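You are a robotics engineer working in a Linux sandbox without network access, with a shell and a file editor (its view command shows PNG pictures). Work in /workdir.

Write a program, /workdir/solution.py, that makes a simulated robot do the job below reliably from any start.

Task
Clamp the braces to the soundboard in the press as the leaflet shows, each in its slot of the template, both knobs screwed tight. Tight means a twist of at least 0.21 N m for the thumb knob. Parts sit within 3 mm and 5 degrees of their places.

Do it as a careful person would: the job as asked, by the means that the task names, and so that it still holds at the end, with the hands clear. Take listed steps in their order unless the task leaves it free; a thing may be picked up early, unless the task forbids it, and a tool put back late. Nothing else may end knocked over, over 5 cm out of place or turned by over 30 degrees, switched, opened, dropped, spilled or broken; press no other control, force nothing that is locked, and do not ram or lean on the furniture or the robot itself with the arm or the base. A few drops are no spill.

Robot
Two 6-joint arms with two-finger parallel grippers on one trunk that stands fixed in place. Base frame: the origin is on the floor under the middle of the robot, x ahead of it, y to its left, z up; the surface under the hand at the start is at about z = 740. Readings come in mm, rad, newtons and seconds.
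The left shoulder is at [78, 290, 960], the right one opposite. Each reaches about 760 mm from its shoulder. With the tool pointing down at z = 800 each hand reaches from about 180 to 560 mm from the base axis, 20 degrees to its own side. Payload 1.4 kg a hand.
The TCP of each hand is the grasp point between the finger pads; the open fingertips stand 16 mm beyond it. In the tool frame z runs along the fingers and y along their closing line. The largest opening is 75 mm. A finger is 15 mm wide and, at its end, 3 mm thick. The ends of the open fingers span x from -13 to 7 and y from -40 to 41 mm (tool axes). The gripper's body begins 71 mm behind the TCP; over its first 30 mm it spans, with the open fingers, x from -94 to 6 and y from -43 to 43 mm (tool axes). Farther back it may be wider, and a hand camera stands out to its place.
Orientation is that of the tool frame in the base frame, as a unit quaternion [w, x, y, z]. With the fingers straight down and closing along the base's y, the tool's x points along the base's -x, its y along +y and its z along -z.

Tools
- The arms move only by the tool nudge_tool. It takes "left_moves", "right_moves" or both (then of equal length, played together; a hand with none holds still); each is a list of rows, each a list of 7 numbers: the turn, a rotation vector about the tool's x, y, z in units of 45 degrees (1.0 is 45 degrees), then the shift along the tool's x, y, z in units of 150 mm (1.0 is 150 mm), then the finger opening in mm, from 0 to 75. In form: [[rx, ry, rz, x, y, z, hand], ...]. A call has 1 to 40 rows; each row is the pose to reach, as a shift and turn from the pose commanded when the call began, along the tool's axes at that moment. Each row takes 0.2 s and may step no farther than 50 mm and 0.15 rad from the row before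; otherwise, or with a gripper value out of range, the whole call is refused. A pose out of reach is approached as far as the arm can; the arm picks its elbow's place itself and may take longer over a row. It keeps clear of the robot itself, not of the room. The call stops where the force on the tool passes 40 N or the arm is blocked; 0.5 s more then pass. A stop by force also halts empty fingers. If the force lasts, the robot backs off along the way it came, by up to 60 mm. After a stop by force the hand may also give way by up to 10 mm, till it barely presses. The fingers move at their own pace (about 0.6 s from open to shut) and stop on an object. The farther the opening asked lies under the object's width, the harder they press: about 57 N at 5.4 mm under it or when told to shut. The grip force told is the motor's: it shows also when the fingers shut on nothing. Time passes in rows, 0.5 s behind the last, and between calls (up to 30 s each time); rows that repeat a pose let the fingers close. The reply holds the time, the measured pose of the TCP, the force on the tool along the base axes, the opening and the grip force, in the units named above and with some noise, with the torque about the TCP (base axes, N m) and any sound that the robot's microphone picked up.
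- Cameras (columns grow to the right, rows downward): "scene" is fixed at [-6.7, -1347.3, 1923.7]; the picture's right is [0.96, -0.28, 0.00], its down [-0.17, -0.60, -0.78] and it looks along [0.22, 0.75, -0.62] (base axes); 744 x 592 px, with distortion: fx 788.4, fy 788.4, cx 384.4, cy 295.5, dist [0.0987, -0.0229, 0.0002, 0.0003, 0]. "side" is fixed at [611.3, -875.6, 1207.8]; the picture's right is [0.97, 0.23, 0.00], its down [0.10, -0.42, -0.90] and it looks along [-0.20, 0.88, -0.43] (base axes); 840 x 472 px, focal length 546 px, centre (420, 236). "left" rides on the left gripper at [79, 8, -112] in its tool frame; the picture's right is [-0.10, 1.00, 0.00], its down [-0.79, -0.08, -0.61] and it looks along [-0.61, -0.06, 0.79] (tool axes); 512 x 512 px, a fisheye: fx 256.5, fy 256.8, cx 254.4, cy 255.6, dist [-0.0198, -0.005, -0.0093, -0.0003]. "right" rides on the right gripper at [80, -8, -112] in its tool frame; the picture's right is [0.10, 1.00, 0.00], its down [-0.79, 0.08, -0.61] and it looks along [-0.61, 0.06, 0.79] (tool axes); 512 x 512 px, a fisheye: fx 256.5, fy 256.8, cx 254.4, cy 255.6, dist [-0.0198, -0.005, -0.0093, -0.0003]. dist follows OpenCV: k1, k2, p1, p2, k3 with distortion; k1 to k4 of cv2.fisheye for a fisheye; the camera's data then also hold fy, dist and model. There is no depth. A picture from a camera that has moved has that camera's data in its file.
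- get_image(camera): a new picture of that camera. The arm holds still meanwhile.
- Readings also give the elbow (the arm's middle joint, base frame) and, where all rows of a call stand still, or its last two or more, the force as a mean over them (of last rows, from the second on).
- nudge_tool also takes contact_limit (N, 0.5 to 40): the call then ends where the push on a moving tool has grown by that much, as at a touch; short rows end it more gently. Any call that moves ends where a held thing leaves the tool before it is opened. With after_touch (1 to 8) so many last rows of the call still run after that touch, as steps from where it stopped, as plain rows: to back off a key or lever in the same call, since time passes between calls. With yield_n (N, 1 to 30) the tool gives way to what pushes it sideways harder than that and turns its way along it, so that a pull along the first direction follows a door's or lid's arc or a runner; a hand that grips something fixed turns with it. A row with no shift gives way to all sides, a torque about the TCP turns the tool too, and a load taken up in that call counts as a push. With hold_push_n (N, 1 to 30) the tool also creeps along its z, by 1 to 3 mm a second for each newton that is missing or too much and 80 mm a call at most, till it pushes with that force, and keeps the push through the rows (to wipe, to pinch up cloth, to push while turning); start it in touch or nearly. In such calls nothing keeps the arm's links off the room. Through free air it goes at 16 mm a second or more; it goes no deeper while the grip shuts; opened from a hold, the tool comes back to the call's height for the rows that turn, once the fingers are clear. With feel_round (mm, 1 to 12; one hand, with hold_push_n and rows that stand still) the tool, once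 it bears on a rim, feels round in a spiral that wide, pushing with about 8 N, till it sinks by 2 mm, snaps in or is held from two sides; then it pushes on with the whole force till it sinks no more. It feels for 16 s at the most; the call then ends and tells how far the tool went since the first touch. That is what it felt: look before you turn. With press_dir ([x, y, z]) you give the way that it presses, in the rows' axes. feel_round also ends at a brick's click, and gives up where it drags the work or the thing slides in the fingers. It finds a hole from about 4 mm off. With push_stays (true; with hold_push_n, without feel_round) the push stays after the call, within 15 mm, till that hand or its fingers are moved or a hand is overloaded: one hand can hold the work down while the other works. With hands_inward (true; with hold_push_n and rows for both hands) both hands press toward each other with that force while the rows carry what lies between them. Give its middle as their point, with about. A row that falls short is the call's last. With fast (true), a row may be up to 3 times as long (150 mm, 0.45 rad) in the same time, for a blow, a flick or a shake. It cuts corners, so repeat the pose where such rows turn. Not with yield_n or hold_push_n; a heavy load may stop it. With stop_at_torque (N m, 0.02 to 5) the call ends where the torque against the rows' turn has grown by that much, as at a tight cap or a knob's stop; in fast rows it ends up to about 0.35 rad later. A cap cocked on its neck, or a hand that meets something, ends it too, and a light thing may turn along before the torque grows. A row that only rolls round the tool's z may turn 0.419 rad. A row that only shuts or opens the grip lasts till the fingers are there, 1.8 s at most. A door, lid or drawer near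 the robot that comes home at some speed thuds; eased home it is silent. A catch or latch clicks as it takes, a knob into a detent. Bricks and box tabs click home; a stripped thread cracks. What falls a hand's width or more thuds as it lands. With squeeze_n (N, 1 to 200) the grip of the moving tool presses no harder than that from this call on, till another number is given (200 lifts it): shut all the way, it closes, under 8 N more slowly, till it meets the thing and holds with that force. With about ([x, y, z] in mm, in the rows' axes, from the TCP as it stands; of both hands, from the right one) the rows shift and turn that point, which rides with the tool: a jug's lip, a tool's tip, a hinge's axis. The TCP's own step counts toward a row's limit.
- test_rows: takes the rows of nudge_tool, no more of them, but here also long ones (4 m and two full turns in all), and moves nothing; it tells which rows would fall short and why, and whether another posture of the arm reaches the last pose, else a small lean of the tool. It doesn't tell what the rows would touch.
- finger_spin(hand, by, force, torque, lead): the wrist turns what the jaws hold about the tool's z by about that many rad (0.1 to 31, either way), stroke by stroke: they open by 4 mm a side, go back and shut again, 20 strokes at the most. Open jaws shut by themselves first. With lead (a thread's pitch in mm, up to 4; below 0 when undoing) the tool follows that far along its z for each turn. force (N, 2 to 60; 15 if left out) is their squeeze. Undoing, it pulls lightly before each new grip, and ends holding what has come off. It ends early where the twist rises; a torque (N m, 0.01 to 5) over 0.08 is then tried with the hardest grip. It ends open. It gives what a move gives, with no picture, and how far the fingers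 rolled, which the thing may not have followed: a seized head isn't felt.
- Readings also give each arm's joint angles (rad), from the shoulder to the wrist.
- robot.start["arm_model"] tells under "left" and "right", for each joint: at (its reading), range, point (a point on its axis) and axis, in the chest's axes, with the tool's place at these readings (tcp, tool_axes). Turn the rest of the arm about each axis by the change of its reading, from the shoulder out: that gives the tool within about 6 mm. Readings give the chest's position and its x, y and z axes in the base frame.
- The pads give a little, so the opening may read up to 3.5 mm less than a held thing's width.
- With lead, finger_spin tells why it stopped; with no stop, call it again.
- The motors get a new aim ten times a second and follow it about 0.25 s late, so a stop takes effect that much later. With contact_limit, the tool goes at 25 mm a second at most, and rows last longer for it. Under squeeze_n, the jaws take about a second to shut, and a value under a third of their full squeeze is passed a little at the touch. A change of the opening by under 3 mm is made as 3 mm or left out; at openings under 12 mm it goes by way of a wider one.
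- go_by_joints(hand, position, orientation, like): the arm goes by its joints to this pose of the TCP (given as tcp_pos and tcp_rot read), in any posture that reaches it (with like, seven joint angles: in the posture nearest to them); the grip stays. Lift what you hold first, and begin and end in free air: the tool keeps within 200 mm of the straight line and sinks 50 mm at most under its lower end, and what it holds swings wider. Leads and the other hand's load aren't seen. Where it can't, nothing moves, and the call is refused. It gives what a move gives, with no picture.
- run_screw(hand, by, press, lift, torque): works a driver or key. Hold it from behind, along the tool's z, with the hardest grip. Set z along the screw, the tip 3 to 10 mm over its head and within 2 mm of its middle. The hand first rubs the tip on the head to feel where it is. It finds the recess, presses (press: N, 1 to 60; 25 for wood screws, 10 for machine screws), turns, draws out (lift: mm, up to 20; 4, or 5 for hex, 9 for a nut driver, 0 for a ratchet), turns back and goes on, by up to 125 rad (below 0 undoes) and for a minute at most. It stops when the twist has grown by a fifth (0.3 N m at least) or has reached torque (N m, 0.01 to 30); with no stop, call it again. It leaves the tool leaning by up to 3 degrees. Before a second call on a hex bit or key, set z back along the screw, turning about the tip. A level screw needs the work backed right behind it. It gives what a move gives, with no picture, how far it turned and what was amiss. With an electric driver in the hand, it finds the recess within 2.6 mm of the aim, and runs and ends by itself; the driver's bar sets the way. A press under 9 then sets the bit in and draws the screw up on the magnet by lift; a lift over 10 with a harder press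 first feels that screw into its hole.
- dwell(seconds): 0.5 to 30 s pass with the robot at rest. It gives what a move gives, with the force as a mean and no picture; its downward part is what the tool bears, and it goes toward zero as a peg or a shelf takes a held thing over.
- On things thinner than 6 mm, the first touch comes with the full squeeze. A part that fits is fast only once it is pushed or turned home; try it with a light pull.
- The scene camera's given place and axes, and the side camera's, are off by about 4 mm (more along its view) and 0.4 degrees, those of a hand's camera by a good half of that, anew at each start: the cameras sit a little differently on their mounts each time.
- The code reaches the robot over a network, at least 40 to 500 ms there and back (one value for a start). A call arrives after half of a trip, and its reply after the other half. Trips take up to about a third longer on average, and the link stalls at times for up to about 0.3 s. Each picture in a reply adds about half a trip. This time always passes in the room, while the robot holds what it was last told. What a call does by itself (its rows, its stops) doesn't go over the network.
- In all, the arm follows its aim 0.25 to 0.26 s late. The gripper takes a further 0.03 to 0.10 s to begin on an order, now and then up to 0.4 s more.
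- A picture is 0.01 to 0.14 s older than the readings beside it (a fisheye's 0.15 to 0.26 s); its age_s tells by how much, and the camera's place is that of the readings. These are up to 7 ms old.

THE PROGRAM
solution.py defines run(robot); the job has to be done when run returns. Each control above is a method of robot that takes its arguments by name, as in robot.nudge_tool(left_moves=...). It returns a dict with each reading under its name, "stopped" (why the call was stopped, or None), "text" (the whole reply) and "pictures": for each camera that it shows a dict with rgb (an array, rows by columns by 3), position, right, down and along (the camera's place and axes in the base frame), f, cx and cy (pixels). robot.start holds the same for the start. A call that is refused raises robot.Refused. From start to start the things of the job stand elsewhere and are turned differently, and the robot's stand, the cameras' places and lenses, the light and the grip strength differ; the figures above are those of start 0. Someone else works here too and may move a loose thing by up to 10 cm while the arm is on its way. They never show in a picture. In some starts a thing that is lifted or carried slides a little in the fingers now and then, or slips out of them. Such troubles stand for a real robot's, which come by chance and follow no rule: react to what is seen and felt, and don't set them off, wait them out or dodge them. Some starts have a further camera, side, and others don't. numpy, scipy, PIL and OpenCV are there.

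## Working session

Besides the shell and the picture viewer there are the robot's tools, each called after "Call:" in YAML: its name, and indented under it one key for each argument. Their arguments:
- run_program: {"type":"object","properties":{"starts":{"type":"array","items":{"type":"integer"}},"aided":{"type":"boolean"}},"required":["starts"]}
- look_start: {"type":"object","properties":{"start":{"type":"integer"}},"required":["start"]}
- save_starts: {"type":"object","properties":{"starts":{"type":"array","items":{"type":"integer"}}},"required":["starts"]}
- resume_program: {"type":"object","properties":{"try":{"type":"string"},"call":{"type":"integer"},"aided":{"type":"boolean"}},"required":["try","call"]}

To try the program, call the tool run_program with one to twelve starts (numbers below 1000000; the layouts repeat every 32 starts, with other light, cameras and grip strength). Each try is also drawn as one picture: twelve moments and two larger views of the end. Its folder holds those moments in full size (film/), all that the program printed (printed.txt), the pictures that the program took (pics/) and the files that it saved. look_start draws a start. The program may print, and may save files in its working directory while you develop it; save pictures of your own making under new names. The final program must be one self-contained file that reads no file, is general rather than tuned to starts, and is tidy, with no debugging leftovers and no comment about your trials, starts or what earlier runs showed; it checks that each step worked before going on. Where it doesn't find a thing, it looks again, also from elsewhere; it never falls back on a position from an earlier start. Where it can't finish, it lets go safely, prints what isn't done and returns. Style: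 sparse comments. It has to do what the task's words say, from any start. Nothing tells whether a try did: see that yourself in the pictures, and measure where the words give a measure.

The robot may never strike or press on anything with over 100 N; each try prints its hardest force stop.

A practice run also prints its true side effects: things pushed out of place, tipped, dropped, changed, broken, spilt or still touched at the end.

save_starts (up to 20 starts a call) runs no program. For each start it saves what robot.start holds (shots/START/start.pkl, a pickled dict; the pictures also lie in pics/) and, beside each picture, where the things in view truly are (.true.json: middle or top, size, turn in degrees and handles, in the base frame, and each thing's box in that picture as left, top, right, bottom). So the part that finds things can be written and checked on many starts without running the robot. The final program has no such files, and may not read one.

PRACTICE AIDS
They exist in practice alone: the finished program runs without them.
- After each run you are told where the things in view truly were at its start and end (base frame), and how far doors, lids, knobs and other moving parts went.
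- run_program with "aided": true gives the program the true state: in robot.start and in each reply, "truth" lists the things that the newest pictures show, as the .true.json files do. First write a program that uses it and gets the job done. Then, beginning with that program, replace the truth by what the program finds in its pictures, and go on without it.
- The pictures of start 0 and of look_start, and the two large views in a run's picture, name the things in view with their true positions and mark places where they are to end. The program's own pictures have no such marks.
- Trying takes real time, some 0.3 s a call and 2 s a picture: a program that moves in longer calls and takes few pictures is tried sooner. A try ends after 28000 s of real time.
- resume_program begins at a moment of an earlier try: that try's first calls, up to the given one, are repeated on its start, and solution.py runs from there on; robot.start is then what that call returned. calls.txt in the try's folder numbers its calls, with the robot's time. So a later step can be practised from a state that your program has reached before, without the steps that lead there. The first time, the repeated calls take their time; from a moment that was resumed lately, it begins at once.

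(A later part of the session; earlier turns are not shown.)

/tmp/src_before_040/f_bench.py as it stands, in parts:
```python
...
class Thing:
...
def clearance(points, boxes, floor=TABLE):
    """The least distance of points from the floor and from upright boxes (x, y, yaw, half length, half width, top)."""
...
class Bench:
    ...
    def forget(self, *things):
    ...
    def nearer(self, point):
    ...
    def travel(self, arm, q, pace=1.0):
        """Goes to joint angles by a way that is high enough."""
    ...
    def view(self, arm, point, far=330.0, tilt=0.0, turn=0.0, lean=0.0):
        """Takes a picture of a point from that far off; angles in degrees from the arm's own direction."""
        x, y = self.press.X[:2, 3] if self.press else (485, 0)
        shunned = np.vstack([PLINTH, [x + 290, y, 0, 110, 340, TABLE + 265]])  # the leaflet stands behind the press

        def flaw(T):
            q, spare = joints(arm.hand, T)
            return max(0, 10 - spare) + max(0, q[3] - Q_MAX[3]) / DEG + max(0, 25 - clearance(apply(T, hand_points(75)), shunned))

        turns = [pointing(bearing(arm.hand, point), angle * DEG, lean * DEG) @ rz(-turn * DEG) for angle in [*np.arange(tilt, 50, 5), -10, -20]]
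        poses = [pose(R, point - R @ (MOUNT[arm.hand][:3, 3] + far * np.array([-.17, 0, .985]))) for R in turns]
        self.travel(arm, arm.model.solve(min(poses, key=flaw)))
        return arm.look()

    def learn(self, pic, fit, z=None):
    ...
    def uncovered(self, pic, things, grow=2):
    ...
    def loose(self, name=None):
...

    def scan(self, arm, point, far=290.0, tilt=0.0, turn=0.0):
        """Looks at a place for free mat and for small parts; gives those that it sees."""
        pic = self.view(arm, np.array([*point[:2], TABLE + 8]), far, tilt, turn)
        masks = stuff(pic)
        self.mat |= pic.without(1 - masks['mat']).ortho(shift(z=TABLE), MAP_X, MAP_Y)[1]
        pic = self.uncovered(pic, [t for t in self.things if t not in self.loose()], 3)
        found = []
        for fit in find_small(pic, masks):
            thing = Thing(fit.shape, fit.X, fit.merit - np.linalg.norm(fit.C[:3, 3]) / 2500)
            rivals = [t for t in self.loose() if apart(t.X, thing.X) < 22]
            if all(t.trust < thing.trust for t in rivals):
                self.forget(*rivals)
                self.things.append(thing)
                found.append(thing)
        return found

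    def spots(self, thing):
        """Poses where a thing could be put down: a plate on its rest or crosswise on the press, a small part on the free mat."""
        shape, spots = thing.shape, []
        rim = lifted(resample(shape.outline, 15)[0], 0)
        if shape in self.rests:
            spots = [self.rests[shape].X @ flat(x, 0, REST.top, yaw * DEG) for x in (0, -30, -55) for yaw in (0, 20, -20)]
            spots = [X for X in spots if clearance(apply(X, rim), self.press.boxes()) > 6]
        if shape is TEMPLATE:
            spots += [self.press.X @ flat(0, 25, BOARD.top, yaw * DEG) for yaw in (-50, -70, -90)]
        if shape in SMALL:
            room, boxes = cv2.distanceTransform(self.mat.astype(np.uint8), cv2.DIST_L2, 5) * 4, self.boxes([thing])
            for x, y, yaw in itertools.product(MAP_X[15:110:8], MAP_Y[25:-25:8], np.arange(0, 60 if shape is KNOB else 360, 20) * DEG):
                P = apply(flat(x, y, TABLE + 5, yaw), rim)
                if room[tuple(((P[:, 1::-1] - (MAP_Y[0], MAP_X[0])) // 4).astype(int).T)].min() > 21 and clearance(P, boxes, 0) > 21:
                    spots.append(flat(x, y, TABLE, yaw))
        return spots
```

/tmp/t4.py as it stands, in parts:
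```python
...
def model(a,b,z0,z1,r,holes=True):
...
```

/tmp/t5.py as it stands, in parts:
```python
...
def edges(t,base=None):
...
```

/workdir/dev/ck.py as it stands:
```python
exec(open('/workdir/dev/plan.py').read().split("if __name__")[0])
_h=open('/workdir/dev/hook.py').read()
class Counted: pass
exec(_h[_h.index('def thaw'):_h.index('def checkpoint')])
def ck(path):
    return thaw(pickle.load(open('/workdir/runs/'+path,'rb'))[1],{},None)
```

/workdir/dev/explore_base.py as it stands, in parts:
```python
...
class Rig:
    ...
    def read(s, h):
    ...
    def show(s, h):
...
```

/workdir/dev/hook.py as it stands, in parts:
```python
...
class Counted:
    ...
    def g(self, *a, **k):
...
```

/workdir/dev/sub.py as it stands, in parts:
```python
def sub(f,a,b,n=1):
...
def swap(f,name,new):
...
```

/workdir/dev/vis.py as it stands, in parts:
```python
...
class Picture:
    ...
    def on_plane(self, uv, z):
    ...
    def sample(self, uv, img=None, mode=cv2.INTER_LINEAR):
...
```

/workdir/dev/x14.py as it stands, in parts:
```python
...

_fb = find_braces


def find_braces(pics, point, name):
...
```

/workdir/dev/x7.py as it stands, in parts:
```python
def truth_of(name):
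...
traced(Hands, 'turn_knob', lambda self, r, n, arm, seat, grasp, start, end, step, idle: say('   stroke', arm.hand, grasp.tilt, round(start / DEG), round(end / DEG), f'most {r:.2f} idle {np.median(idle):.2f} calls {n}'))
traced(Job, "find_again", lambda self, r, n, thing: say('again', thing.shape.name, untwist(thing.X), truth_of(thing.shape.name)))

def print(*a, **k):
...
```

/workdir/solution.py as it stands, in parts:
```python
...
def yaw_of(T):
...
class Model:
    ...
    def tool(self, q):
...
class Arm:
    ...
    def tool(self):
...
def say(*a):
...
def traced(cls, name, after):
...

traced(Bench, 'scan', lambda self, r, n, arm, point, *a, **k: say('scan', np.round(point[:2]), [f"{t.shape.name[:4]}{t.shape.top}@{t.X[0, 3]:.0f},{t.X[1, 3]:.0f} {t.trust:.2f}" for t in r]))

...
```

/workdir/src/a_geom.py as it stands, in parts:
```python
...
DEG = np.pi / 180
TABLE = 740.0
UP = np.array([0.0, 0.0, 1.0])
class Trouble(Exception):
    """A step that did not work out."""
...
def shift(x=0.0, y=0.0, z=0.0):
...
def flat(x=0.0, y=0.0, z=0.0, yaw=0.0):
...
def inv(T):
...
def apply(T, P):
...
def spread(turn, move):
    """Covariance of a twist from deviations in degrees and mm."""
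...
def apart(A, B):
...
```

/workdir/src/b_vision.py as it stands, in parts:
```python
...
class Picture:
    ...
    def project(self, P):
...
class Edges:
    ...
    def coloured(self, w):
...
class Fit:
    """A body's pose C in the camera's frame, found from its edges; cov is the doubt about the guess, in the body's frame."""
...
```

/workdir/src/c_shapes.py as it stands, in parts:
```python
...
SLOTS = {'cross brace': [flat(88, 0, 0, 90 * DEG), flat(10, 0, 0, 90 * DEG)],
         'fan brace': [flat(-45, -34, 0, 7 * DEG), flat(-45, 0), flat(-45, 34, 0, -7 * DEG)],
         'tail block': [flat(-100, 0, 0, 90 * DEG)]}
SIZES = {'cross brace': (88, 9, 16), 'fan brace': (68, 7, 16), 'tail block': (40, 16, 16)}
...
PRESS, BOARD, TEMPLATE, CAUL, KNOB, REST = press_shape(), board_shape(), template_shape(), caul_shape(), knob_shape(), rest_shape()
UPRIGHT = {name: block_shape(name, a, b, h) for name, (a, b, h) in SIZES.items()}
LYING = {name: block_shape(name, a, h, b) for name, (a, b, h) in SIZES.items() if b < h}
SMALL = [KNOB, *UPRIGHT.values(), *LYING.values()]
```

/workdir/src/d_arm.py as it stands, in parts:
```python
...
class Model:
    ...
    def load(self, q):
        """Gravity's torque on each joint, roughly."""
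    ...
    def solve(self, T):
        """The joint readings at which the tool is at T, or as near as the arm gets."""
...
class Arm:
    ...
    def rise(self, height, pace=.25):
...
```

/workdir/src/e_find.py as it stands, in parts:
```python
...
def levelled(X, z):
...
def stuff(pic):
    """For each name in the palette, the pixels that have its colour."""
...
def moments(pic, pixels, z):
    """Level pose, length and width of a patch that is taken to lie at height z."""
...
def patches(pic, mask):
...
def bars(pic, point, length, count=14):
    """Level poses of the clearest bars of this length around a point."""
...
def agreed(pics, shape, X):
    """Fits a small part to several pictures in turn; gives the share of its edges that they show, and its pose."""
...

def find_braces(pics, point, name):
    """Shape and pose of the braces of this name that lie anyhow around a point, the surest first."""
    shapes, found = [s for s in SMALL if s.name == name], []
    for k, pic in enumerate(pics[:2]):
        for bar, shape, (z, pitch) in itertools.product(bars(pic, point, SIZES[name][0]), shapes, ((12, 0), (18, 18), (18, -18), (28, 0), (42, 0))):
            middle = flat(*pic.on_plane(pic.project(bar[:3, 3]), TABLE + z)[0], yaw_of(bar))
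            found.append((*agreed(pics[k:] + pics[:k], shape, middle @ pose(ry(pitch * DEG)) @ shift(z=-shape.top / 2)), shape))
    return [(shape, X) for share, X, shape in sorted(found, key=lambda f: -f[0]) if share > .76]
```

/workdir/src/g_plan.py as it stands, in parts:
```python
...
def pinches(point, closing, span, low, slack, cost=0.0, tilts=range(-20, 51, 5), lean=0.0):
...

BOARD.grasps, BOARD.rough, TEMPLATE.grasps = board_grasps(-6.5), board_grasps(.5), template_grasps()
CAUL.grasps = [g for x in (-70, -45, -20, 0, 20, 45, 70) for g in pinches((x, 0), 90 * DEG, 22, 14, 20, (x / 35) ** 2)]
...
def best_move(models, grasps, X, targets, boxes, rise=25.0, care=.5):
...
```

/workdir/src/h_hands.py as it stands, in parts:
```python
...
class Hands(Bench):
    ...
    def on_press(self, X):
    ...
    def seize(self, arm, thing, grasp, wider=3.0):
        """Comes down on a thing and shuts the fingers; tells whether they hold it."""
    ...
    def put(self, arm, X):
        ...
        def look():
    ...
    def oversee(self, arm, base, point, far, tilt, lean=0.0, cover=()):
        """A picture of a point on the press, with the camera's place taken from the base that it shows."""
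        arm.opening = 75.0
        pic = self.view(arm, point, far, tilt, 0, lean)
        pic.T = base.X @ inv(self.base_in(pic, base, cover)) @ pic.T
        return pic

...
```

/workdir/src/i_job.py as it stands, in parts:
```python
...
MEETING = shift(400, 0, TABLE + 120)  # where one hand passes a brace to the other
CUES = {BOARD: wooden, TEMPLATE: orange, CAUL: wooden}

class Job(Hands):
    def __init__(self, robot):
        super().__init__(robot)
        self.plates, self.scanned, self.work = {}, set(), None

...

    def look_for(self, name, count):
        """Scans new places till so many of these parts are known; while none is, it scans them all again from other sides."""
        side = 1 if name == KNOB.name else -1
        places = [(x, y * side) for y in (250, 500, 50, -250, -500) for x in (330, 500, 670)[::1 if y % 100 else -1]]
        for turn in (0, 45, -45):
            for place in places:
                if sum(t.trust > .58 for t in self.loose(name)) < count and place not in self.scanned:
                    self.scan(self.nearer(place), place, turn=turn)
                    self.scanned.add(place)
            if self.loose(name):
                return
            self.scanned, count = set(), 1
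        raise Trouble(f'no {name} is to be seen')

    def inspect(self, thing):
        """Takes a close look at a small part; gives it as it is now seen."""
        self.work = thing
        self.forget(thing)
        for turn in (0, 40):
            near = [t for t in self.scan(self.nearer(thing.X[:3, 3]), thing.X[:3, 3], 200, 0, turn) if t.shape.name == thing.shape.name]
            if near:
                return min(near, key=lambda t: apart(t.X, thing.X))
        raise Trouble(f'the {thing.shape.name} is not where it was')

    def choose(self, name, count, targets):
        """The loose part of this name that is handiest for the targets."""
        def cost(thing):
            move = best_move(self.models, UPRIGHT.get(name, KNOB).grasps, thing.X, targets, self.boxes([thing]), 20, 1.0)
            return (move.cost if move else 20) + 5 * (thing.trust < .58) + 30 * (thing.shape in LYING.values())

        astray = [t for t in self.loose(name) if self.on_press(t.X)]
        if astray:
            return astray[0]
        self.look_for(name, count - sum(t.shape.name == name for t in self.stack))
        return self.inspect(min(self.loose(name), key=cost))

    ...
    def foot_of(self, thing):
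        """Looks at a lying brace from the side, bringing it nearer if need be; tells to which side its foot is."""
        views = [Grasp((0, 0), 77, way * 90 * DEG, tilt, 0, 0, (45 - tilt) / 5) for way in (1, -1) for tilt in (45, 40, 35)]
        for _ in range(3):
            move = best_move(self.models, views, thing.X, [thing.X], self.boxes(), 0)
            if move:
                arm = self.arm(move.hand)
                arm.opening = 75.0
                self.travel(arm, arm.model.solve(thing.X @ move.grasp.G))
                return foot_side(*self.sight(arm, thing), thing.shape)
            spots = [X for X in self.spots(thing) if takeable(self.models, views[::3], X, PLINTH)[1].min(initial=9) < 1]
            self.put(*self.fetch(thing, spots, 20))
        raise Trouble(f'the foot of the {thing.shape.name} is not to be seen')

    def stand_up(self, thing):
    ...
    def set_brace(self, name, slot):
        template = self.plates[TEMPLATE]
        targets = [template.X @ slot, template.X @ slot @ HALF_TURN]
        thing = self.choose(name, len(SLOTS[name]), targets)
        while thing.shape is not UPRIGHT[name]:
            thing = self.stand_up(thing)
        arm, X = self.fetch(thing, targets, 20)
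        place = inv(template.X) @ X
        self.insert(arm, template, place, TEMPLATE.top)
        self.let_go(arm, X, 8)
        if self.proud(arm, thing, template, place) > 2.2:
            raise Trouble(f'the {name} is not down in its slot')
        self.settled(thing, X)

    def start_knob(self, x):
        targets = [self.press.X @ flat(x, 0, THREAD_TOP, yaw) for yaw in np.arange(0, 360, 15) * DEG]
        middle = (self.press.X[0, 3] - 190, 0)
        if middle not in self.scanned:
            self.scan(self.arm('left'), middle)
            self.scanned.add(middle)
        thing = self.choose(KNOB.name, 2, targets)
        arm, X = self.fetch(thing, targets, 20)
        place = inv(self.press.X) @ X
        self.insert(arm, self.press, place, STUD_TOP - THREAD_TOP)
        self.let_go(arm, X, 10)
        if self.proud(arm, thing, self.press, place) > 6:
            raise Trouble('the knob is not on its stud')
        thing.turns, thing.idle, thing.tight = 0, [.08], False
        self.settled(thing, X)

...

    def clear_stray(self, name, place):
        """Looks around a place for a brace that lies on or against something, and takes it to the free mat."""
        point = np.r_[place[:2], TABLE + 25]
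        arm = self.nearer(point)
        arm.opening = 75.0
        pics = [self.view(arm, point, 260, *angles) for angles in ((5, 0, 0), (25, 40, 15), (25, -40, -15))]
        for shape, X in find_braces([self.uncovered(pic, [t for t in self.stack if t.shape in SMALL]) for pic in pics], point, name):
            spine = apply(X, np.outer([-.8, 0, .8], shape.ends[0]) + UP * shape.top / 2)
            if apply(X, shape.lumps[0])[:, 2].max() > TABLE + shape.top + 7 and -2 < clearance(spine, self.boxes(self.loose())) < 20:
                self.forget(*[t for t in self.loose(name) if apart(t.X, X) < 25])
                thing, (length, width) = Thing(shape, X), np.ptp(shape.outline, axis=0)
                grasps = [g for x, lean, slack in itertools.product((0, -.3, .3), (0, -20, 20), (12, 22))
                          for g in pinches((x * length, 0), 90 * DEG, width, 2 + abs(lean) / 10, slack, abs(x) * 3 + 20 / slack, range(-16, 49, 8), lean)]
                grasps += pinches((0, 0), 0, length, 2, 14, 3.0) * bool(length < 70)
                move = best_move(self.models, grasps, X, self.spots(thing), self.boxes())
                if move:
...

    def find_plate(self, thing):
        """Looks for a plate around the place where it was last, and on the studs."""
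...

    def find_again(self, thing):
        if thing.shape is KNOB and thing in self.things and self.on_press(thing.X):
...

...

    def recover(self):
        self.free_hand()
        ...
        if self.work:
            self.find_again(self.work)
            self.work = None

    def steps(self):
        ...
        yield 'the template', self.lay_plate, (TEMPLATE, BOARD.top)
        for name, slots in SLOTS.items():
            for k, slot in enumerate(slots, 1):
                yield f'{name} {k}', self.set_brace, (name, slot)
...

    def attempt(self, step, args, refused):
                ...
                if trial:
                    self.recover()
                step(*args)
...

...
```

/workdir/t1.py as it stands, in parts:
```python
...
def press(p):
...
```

View /tmp/v.png

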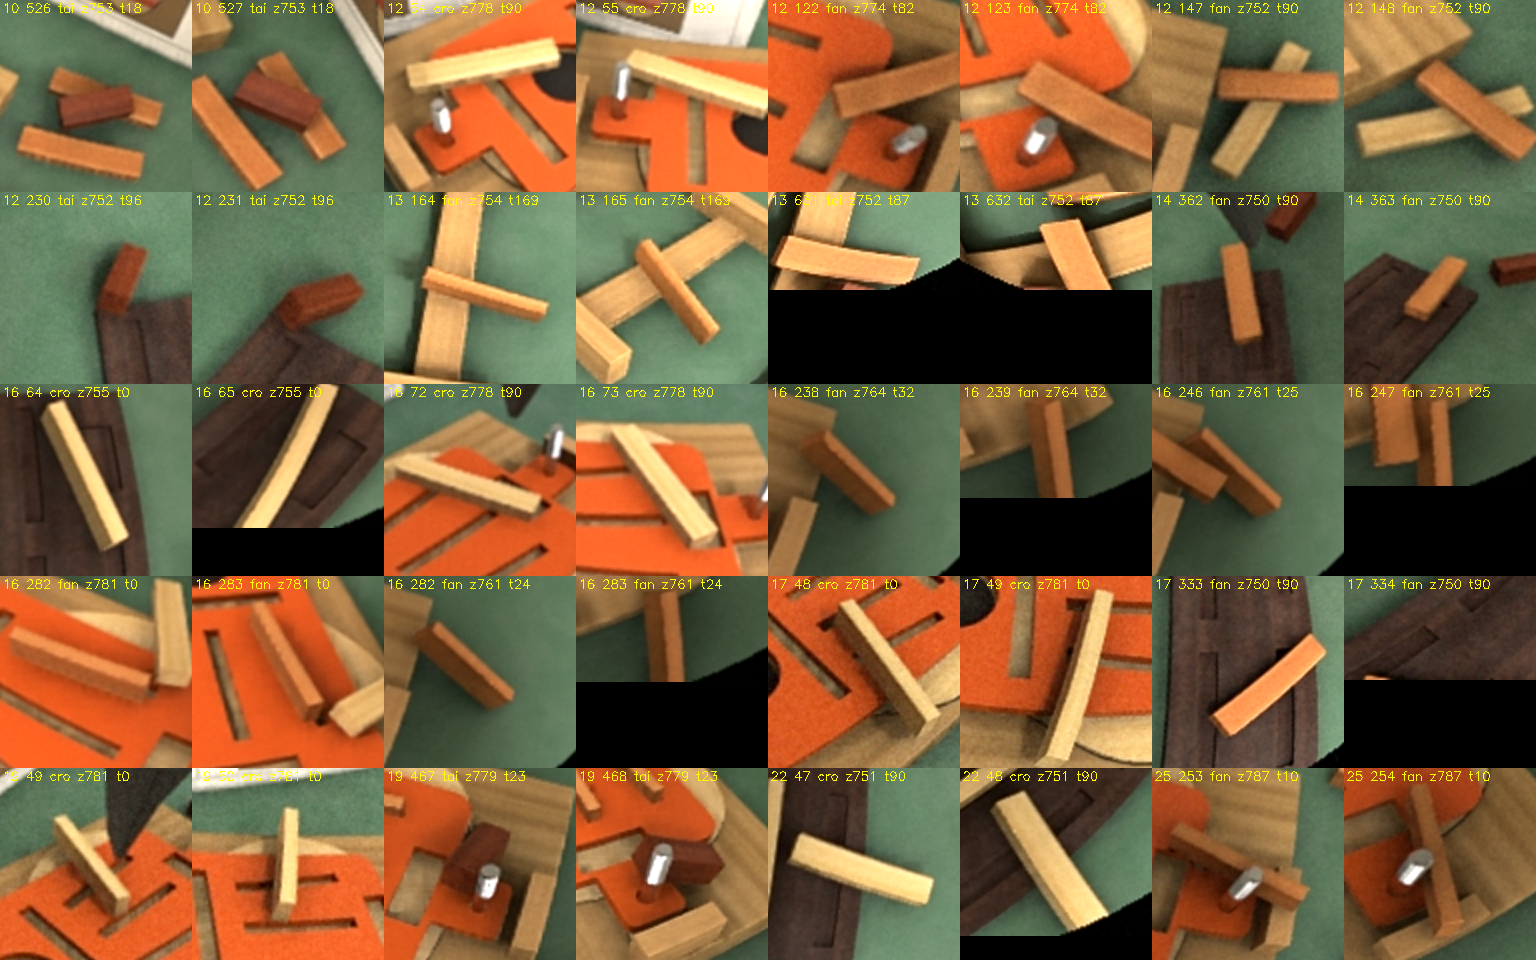

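```bash
cd /workdir && cat > /tmp/t.py <<'EOF'
exec(open('/workdir/dev/st.py').read())
T=pickle.load(open('/tmp/T.pkl','rb')); L={}
for t in [t for t in T if not t['hit'] and t['P'][2]>749][:22]:
    R,get=L.setdefault(t['run'],load(t['run'])); pics=[get(i) for i in range(t['p']-2,t['p']+1)]; name=t['name']; P=t['P']
    tt=[u for u in R['pics'][t['p']]['truth'] if np.linalg.norm(np.array(u['centre'])-P)<1][0]
    bb=[[k for k,X in enumerate(bars(q,t['point'],SIZES[name][0],60)) if np.linalg.norm(q.project(X[:3,3])-q.project(P))<12][:1] for q in pics]
    shape=(LYING if 45<t['tilt']<135 and name in LYING else UPRIGHT)[name]; edges=shape.edges.coloured((0,0,0))
    X=flat(*P,tt['yaw']*DEG)@shift(z=-shape.top/2); out=[]
    for q in pics:
        f=Fit(q,edges,inv(q.T)@X,spread(np.array([12,8,2]),np.array([3,3,4]))); f=Fit(q,edges,f.C,spread(np.array([5,5,2]),np.array([1,1,2])))
        out.append(f'{f.share:.2f}/{f.good} {(apply(q.T@f.C,UP*shape.top/2)-P).round().astype(int)}')
    print(t['run'][9:],t['p']-2,name[:3],round(P[2]),round(t['tilt']),bb,*out,'|',round(agreed(pics,shape,X)[0],2))
EOF
python3 /tmp/t.py
```

```text
10 526 tai 753 18 [[13], [17], [5]] 0.75/63 [ 0 -1 -5] 0.60/64 [-2  3 -1] 0.88/93 [-8 -2  0] | 0
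12 54 cro 778 90 [[4], [2], [3]] 0.53/52 [3 4 4] 0.41/49 [3 3 2] 0.46/55 [3 0 1] | 0
12 122 fan 774 82 [[18], [26], [52]] 0.39/41 [-2  2  2] 0.48/41 [0 1 2] 0.35/37 [-1  1 -2] | 0
12 147 fan 752 90 [[30], [], [15]] 0.28/30 [ 4 -2  6] 0.39/33 [4 1 3] 0.37/39 [3 1 3] | 0
12 230 tai 752 96 [[17], [27], [1]] 0.44/47 [ 2 -4  4] 0.34/36 [ 2 -2  0] 0.34/36 [ 0 -2  3] | 0
13 164 fan 754 169 [[3], [4], [4]] 0.53/45 [-2 -3 -1] 0.98/83 [-1 -2  0] 0.69/59 [-4 -2  3] | 0
13 631 tai 752 87 [[], [], [2]] 0.52/13 [-1  1 -1] 0.00/0 [0 0 0] 0.73/77 [-4 -1  3] | 0
14 362 fan 750 90 [[2], [0], [0]] 0.74/71 [-1  5  1] 0.82/87 [-1  2  2] 0.87/92 [-1  0  1] | 0
16 64 cro 755 0 [[0], [], [0]] 0.68/70 [5 3 8] 1.00/64 [3 4 2] 1.00/91 [3 4 1] | 0.61
16 72 cro 778 90 [[4], [4], [4]] 0.58/70 [ 5  1 -4] 0.66/79 [1 3 1] 0.95/94 [ 2 -2 -2] | 0.66
16 238 fan 764 32 [[3], [], [18]] 0.27/23 [2 4 2] 0.26/10 [0 3 1] 0.18/15 [0 1 0] | 0
16 246 fan 761 25 [[3], [], [4]] 0.08/7 [-1  1 -1] 0.33/12 [-1  1  0] 0.36/31 [ 2  5 -5] | 0
16 282 fan 781 0 [[], [13], [3]] 0.66/56 [-3  5  2] 0.56/48 [ 1 -2 -1] 0.64/54 [-1  0  1] | 0.93
16 282 fan 761 24 [[1], [], [5]] 0.20/17 [1 3 0] 0.38/15 [1 5 3] 0.28/24 [-2 -1 -4] | 0
17 48 cro 781 0 [[5], [6], [12]] 0.50/52 [-3 -1 -2] 0.55/57 [-1 -1 -5] 0.51/53 [-2 -3  0] | 0
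17 333 fan 750 90 [[20], [], [5]] 0.40/42 [1 0 1] 0.25/16 [ 2 -2  1] 0.42/45 [ 0 -1  4] | 0
19 49 cro 781 0 [[3], [6], [2]] 0.72/74 [1 4 0] 0.89/92 [3 1 1] 0.79/81 [4 1 1] | 0
19 467 tai 779 23 [[7], [1], [4]] 0.72/76 [-2  3  2] 0.66/70 [ 1 -1 -2] 0.57/60 [-1  2 -2] | 0
22 47 cro 751 90 [[2], [], [2]] 0.98/101 [-3 -3 -6] 1.00/63 [-4  1  0] 0.81/97 [-5 -3  0] | 0
25 253 fan 787 10 [[45], [4], [15]] 0.39/29 [ 0  4 -1] 0.62/53 [-3  1  2] 0.84/71 [-3  4  1] | 0
25 301 fan 760 23 [[3], [], [0]] 0.38/32 [0 0 0] 0.44/18 [1 3 1] 0.33/28 [-1  1 -1] | 0
25 592 tai 777 42 [[14], [4], [5]] 0.48/51 [-4  2  0] 0.48/51 [-2 -1  6] 0.43/46 [-1  2  1] | 0
```

```bash
cd /workdir && cat > dev/stray2.py <<'EOF'
def changed(pic, before):
    """The pixels that show something else than an earlier picture from the same place did, other than mat or holder."""
    def tones(img):
        red, green, blue = cv2.split(np.log(cv2.GaussianBlur(img, (0, 0), .9) + 12))
        return cv2.merge([red - green, blue - green, .35 * green])

    grid = np.indices(pic.free.shape)[::-1].transpose(1, 2, 0)
    uv = before.project(pic.on_plane(grid, TABLE + 20)).reshape(grid.shape)
    now, then, near = tones(pic.img), tones(before.sample(uv)), np.ones((3, 3))
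    then += np.median((now - then)[pic.free > 0], 0)
    gap = np.linalg.norm(now - np.clip(now, cv2.erode(then, near), cv2.dilate(then, near)), axis=2)
    masks = stuff(pic)
    return (gap > .07) & before.sample(uv, before.free, cv2.INTER_NEAREST) & pic.free & ~masks['mat'] & ~masks['holder'], gap
EOF
cat > /tmp/t.py <<'EOF'
exec(open('/workdir/dev/st.py').read()); exec(open('/workdir/dev/stray2.py').read())
ims=[]
for run in ['044_start%d'%k for k in (3,5,13,16,17,19,25,14)]:
    R,get=load(run); P=R['pics']; best=[]
    for i in range(25,min(60,len(P))):
        J=[j for j in range(len(P)-1,i+100,-1) if P[j]['hand']==P[i]['hand'] and np.abs(P[j]['q']-P[i]['q']).max()<1.5*DEG and P[j]['width']>70]
        if J and P[i]['T'][1,3]>-400: best.append((abs(P[i]['T'][0,3]-450),i,J[0]))
    for _,i,j in sorted(best)[:1]:
        a,b=get(i),get(j); m,gap=changed(b,a); print(run,i,j,(inv(a.T)@b.T)[:3,3].round(1))
        im=np.clip(b.img*1.4,0,255).astype(np.uint8); g=np.clip(gap*1200,0,255).astype(np.uint8)[...,None].repeat(3,2); g[m>0,1:]=0
        ims+=[x[::-1,::-1][90:,45:465].copy() for x in (im,g)]
grid(ims,4,'/tmp/v.png')
EOF
python3 /tmp/t.py; grep -n "def grid" -A8 dev/e.py dev/vis.py dev/ck.py | head -12
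```

```text
044_start3 45 637 [-0.1  0.8 -2.3]
044_start5 45 646 [-1.5  0.4 -0.3]
044_start13 44 729 [-2.2  4.6  3.7]
044_start16 46 281 [ 2.1  3.7 -3.4]
044_start17 52 647 [-2.4 -4.8  3.9]
044_start19 53 564 [ 0.5  1.1 -3. ]
044_start25 55 744 [ 1.8 -0.  -2.3]
044_start14 59 162 [-1.6 -0.2 -0.5]
dev/e.py:6:def grid(ims,cols,out,size=None):
dev/e.py-7-    ims=[np.clip(i,0,255).astype(np.uint8) for i in ims]
dev/e.py-8-    if size: ims=[cv2.resize(i,size,interpolation=cv2.INTER_AREA if size[0]<i.shape[1] else cv2.INTER_CUBIC) for i in ims]
dev/e.py-9-    h,w=max(i.shape[0] for i in ims),max(i.shape[1] for i in ims); rows=(len(ims)+cols-1)//cols
dev/e.py-10-    W=np.zeros((rows*h,cols*w,3),np.uint8)
dev/e.py-11-    for k,i in enumerate(ims): W[(k//cols)*h:(k//cols)*h+i.shape[0],(k%cols)*w:(k%cols)*w+i.shape[1]]=i
dev/e.py-12-    cv2.imwrite(out,W[...,::-1])
dev/e.py-13-def draw(pic,items,k=2,gain=1.4,mask=False,label=''):
dev/e.py-14-    im=pic.img*gain
```

View /tmp/v.png

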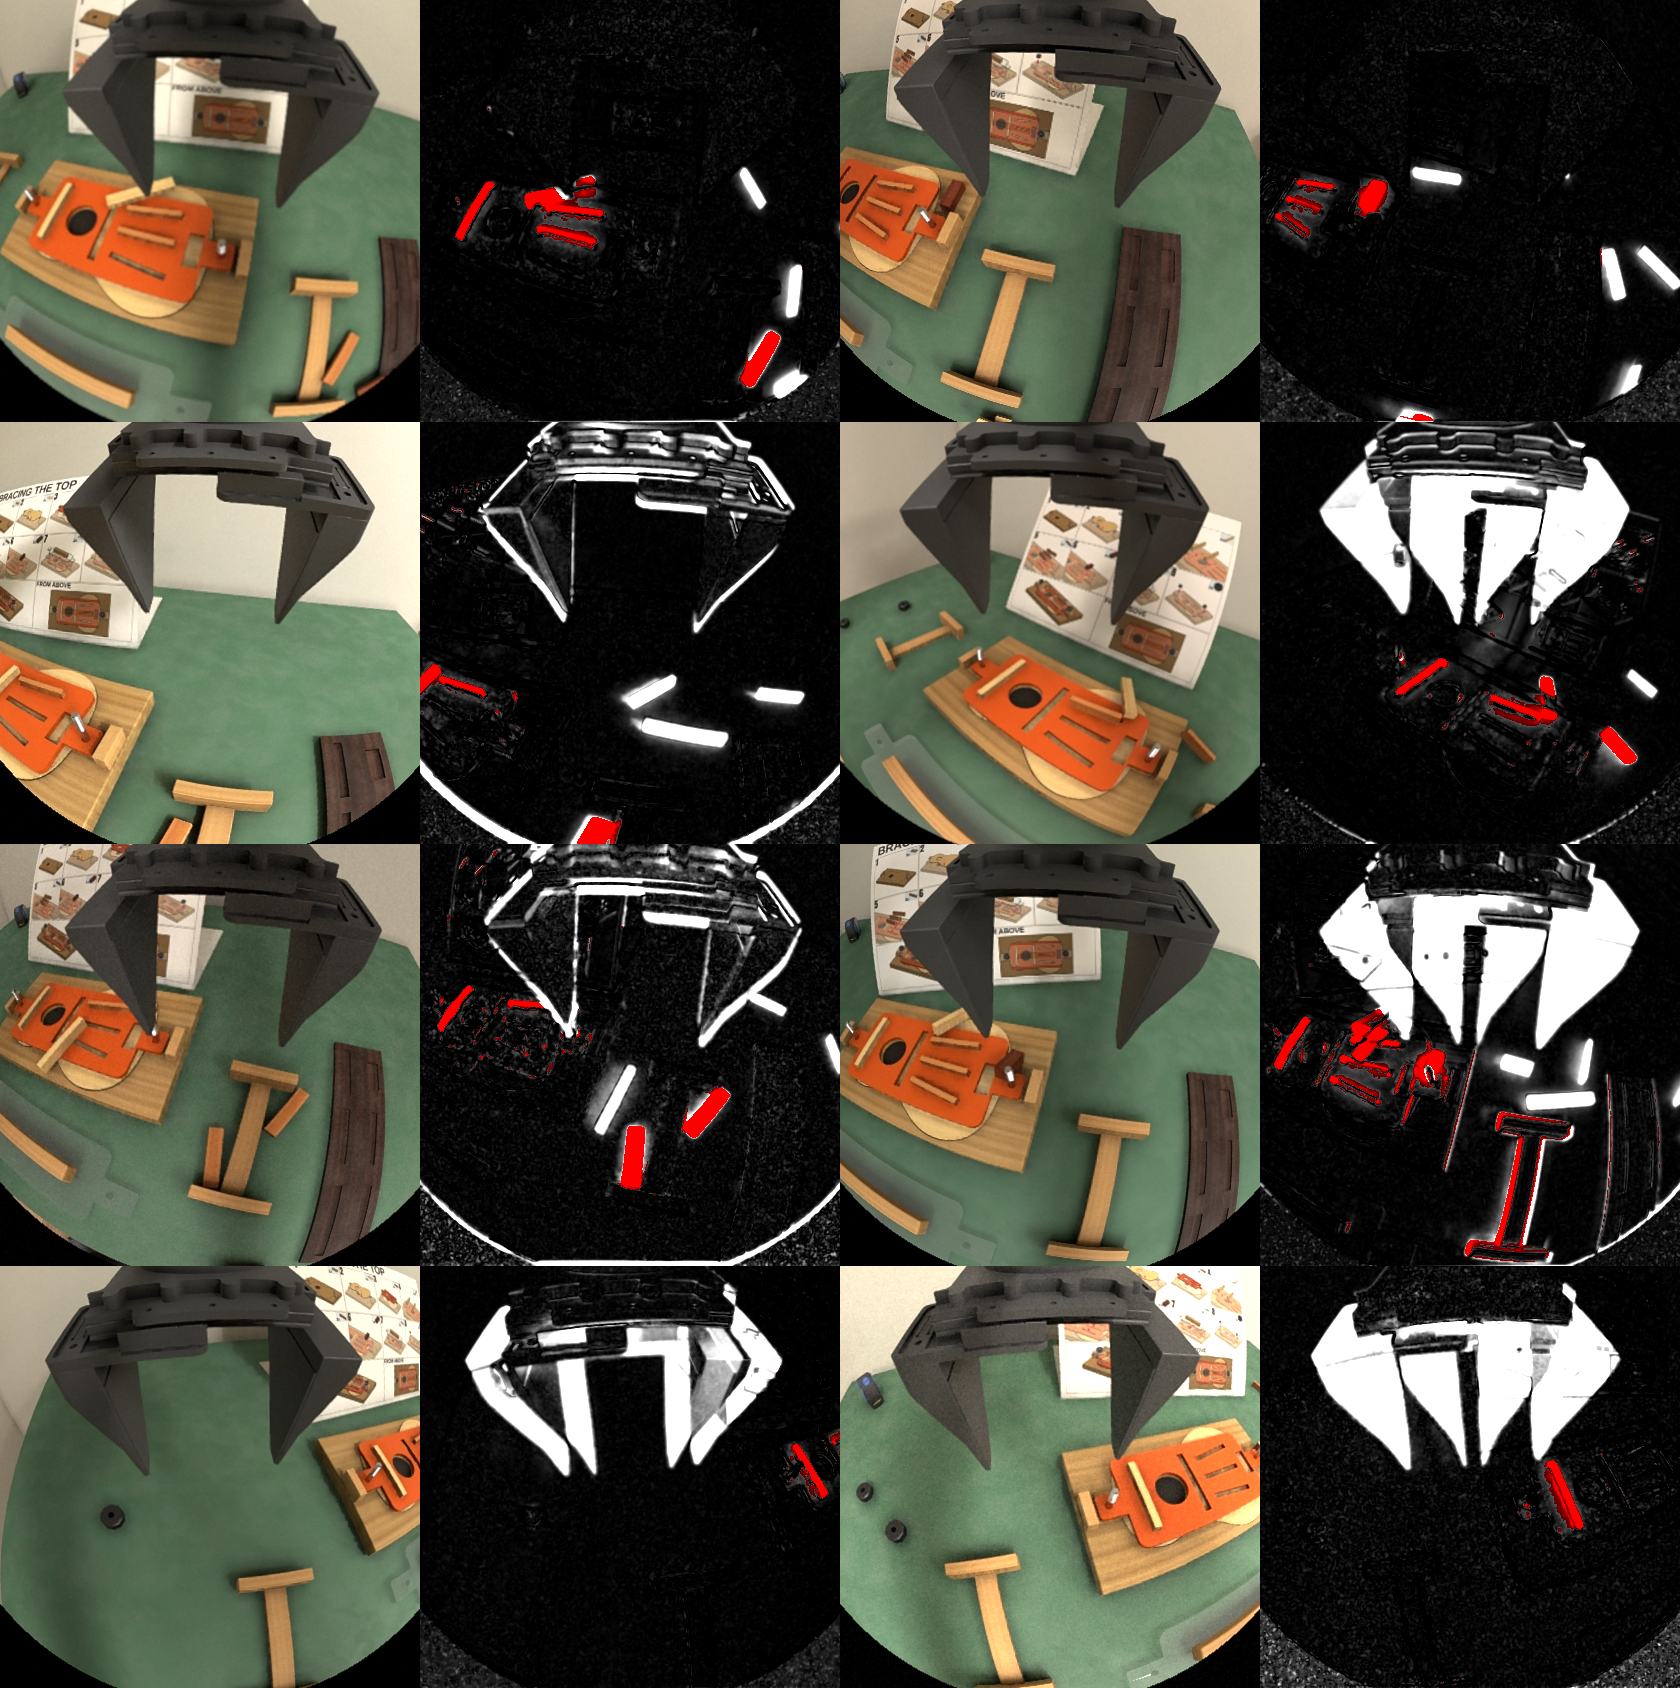

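```bash
cd /workdir && python3 - <<'EOF'
exec(open('dev/sub.py').read())
swap('e_find.py','bars',''); swap('e_find.py','agreed','')
swap('e_find.py','find_braces','''def arrivals(pic, before):
    """The patches where something lies that an earlier picture from the same place did not show."""
    def tones(img):
        red, green, blue = cv2.split(np.log(cv2.GaussianBlur(img, (0, 0), .9) + 12))
        return cv2.merge([red - green, blue - green, .35 * green])

    grid = np.indices(pic.free.shape)[::-1].transpose(1, 2, 0)
    uv = before.project(pic.on_plane(grid, TABLE + 20)).reshape(grid.shape)
    now, then, near, masks = tones(pic.img), tones(before.sample(uv)), np.ones((3, 3)), stuff(pic)
    then += np.median((now - then)[pic.free > 0], 0)
    differs = np.linalg.norm(now - np.clip(now, cv2.erode(then, near), cv2.dilate(then, near)), axis=2) > .07
    return patches(pic, differs & before.sample(uv, before.free, cv2.INTER_NEAREST) & ~(masks['mat'] | masks['holder']))
''')
sub('f_bench.py','''        self.travel(arm, arm.model.solve(min(poses, key=flaw)))
        return arm.look()
''','''        arm.opening = 75.0
        self.travel(arm, arm.model.solve(min(poses, key=flaw)))
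        return arm.look()

    def glance(self, point, far=290.0, turn=0.0):
        return self.view(self.nearer(point), np.r_[point[:2], TABLE + 8], far, 0, turn)
''')
sub('f_bench.py','''    def scan(self, arm, point, far=290.0, tilt=0.0, turn=0.0):
        """Looks at a place for free mat and for small parts; gives those that it sees."""
        pic = self.view(arm, np.array([*point[:2], TABLE + 8]), far, tilt, turn)
''','''    def scan(self, pic):
        """Notes the free mat and the small parts in a picture; gives those that it shows best so far."""
''')
sub('f_bench.py','''    def spots(self, thing):''','''    def resting(self, pic, patch):
        """Level pose, length and width of a patch, followed down the line of sight till it rests on something."""
        boxes = self.boxes()
        for z in np.arange(TABLE + 44, TABLE - 1, -1):
            X, length, width = moments(pic, cv2.findNonZero(patch), z + 6)
            if sum(clearance(apply(X, [(x * length, 0, -6)]), boxes) < .5 for x in np.linspace(-.45, .45, 7)) > 1:
                break
        return levelled(X, z), length, width

    def spots(self, thing):''')
sub('h_hands.py','''        arm.opening = 75.0
        pic = self.view(arm, point, far, tilt, 0, lean)''','''        pic = self.view(arm, point, far, tilt, 0, lean)''')
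sub('g_plan.py','''BOARD.grasps, BOARD.rough''','''def stray_grasps(length):
    """Wide pinches for a brace that lies anyhow, as deep as its surroundings allow."""
    grasps = pinches((0, 0), 0, length, 1.5, 14, 4.0) * (length < 70)
    for x, low, slack, lean in itertools.product((0, -.25, .25, -.42, .42), (1.5, -6, -13), (16, 24, 32), (0, -20, 20)):
        grasps += pinches((x * length, 0), 90 * DEG, 8, low, slack, 12 * x * x + (low + 13) / 12 + (40 / slack) ** 2, (-15, 0, 15, 30, 45), lean)
    return grasps


BOARD.grasps, BOARD.rough''')
sub('i_job.py','self.plates, self.scanned, self.work = {}, set(), None','self.plates, self.before, self.work = {}, {}, None')
sub('i_job.py','''CUES = {''','''PLACES = [(x, y) for y in (-490, -250, -10, 230, 480) for x in (310, 490, 670)]
CUES = {''')
swap('i_job.py','look_for','''    def look_over(self):
        """Scans the whole table, and keeps the pictures to tell later where a dropped brace has got to."""
        self.before = {place: self.glance(place) for place in PLACES}
        for pic in self.before.values():
            self.scan(pic)

    def look_for(self, name):
        for turn, place in itertools.product((0, 45, -45), PLACES[::-1 if name == KNOB.name else 1]):
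            if not self.loose(name):
                self.scan(self.glance(place, turn=turn))
        if not self.loose(name):
            raise Trouble(f'no {name} is to be seen')
''')
sub('i_job.py','self.scan(self.nearer(thing.X[:3, 3]), thing.X[:3, 3], 200, 0, turn)','self.scan(self.glance(thing.X[:3, 3], 200, turn))')
sub('i_job.py','def choose(self, name, count, targets)','def choose(self, name, targets)')
sub('i_job.py','self.look_for(name, count - sum(t.shape.name == name for t in self.stack))','self.look_for(name)')
sub('i_job.py','self.choose(name, len(SLOTS[name]), targets)','self.choose(name, targets)')
sub('i_job.py','''        middle = (self.press.X[0, 3] - 190, 0)
        if middle not in self.scanned:
            self.scan(self.arm('left'), middle)
            self.scanned.add(middle)
        thing = self.choose(KNOB.name, 2, targets)''','''        self.scan(self.glance(self.plates[CAUL].origin[:3, 3]))  # the caul may have hidden one
        thing = self.choose(KNOB.name, targets)''')
swap('i_job.py','clear_stray','''    def clear_stray(self, name):
        """Looks for a brace that has come to lie somewhere, on or against something, and takes it to the free mat."""
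        shape, size, found = LYING.get(name, UPRIGHT[name]), SIZES[name][0], []
        known = [t for t in self.things if t.shape in SMALL and t not in self.loose(name)]
        for place, before in self.before.items():
            pic = self.uncovered(self.glance(place), known, 3)
            for patch in arrivals(pic, before):
                X, length, width = self.resting(pic, patch)
                far = np.linalg.norm(pic.T[:3, 3] - X[:3, 3])
                if .45 * size < length < size + 25 and 6 < width < 36 and far < 450 and X[0, 3] > 170:
                    found.append((abs(length - size - 4) + far / 10, X))
        for _, X in sorted(found, key=lambda f: f[0])[:3]:
            thing, doubles = Thing(shape, X), [t for t in self.loose(name) if apart(t.X, X) < 20]
            move = best_move(self.models, stray_grasps(size), X, self.spots(thing)[::7], self.boxes(doubles))
            if move:
                arm = self.arm(move.hand)
                arm.opening = move.grasp.opening
                self.travel(arm, arm.model.solve(shift(z=45) @ X @ move.grasp.A))
                if self.seize(arm, thing, move.grasp, 14):
                    self.forget(*doubles)
                    arm.rise(55, .3)
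                    return self.put(arm, shift(z=move.grasp.proud) @ move.to)
''')
swap('i_job.py','find_again','''    def find_again(self, thing, trial):
        if thing.shape is KNOB and thing in self.things and self.on_press(thing.X):
            return
        self.forget(thing)
        if thing.shape not in SMALL:
            return self.find_plate(thing)
        name, count = thing.shape.name, len(self.loose(thing.shape.name))
        self.scan(self.glance(thing.X[:3, 3]))
        if name in SIZES and (trial > 1 or len(self.loose(name)) <= count):
            self.clear_stray(name)
''')
sub('i_job.py','def recover(self):','def recover(self, trial):')
sub('i_job.py','''            self.find_again(self.work)
            self.work = None
''','''            self.find_again(self.work, trial)
''')
sub('i_job.py','self.recover()','self.recover(trial)')
sub('i_job.py','''        for name, slots in SLOTS.items():
            for k, slot''','''        yield 'finding the small parts', self.look_over, ()
        for name, slots in SLOTS.items():
            for k, slot''')
EOF
grep -n "scan(\|scanned" src/*.py; grep -n "def resting" -B2 src/f_bench.py
```

```text
src/f_bench.py:155:    def scan(self, pic):
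src/i_job.py:35:            self.scan(pic)
src/i_job.py:40:                self.scan(self.glance(place, turn=turn))
src/i_job.py:49:            near = [t for t in self.scan(self.glance(thing.X[:3, 3], 200, turn)) if t.shape.name == thing.shape.name]
src/i_job.py:180:        self.scan(self.glance(self.plates[CAUL].origin[:3, 3]))  # the caul may have hidden one
src/i_job.py:266:        self.scan(self.glance(thing.X[:3, 3]))
168-        return found
169-
170:    def resting(self, pic, patch):
```

```bash
cd /workdir && python3 - <<'EOF'
exec(open('dev/sub.py').read())
sub('f_bench.py','''        boxes = self.boxes()
        for z in np.arange(TABLE + 44''','''        boxes = self.boxes(self.loose())
        for z in np.arange(TABLE + 44''')
s=open('dev/x7.py').read()
s=s.replace("lambda self, r, n, arm, point, *a, **k: say('scan', np.round(point[:2]), [","lambda self, r, n, pic: say('scan', pic.T[:2, 3].round(), [")
s=s.replace('lambda self, r, n, thing: say(\'again\'','lambda self, r, n, thing, trial: say(\'again\'')
s+='''
traced(Bench, 'resting', lambda self, r, n, pic, patch: r[1] > 18 and r[2] > 5 and say('   patch', r[0][:3, 3].round(), round(yaw_of(r[0]) / DEG), round(r[1]), round(r[2]), 'far', round(np.linalg.norm(pic.T[:3, 3] - r[0][:3, 3]))))
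traced(Hands, 'seize', lambda self, r, n, arm, thing, grasp, wider=3: wider > 3 and say('   SEIZE', r, round(arm.width, 1), 'tip', apply(arm.tool(), (2, 0, 14)).round(), 'low', grasp.low, 'tilt', grasp.tilt, 'open', grasp.opening, truth_of(thing.shape.name)))
'''
open('dev/x7.py','w').write(s)
s=open('dev/x14.py').read()
s=s[:s.index('\n\n_fb = find_braces')].replace('self.recover()','self.recover(trial)')
open('dev/x14.py','w').write(s)
EOF
cat > /tmp/t.py <<'EOF'
exec(open('/workdir/dev/st.py').read())
import time
b=ck('044_start17/ck_4.pkl'); R,get=load('044_start17'); b.mat|=ck('044_start17/ck_5.pkl').mat
pic,before=get(647),get(52)
for patch in arrivals(pic,before):
    t0=time.time(); X,l,w=b.resting(pic,patch); print(X[:3,3].round(),round(l),round(w),round(time.time()-t0,1))
    if l>50:
        th=Thing(LYING['fan brace'],X); m=best_move(b.models,stray_grasps(68),X,b.spots(th)[::7],b.boxes())
        print('  ',m and (m.hand,m.cost,m.grasp.low,m.grasp.tilt,m.grasp.opening,m.to[:3,3]),round(time.time()-t0,1))
EOF
./mk.sh; python3 /tmp/t.py; ./mk.sh x7,x14; echo "LAST = 11; TRIALS = 7; UMIN = .25; DROPS = {'cross brace': 2, 'fan brace': 1, 'tail block': 2}" >> solution.py
```

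```text
1992 solution.py
[ 464. -250.  740.] 71 20 0.0
   ('right', np.float64(4.93905957326407), 1.5, 15, 24, array([ 356., -216.,  740.])) 0.7
[ 531. -320.  740.] 73 22 0.0
   ('right', np.float64(2.192054673736557), 1.5, 15, 32, array([ 356., -216.,  740.])) 0.6
[583.  65. 773.] 91 24 0.0
   ('left', np.float64(2.1454272409694886), 1.5, 30, 40, array([388., 200., 740.])) 0.4
[617. -59. 773.] 57 14 0.0
   ('right', np.float64(2.772611405201879), 1.5, 40, 75.0, array([ 356., -216.,  740.])) 0.4
2283 solution.py
```

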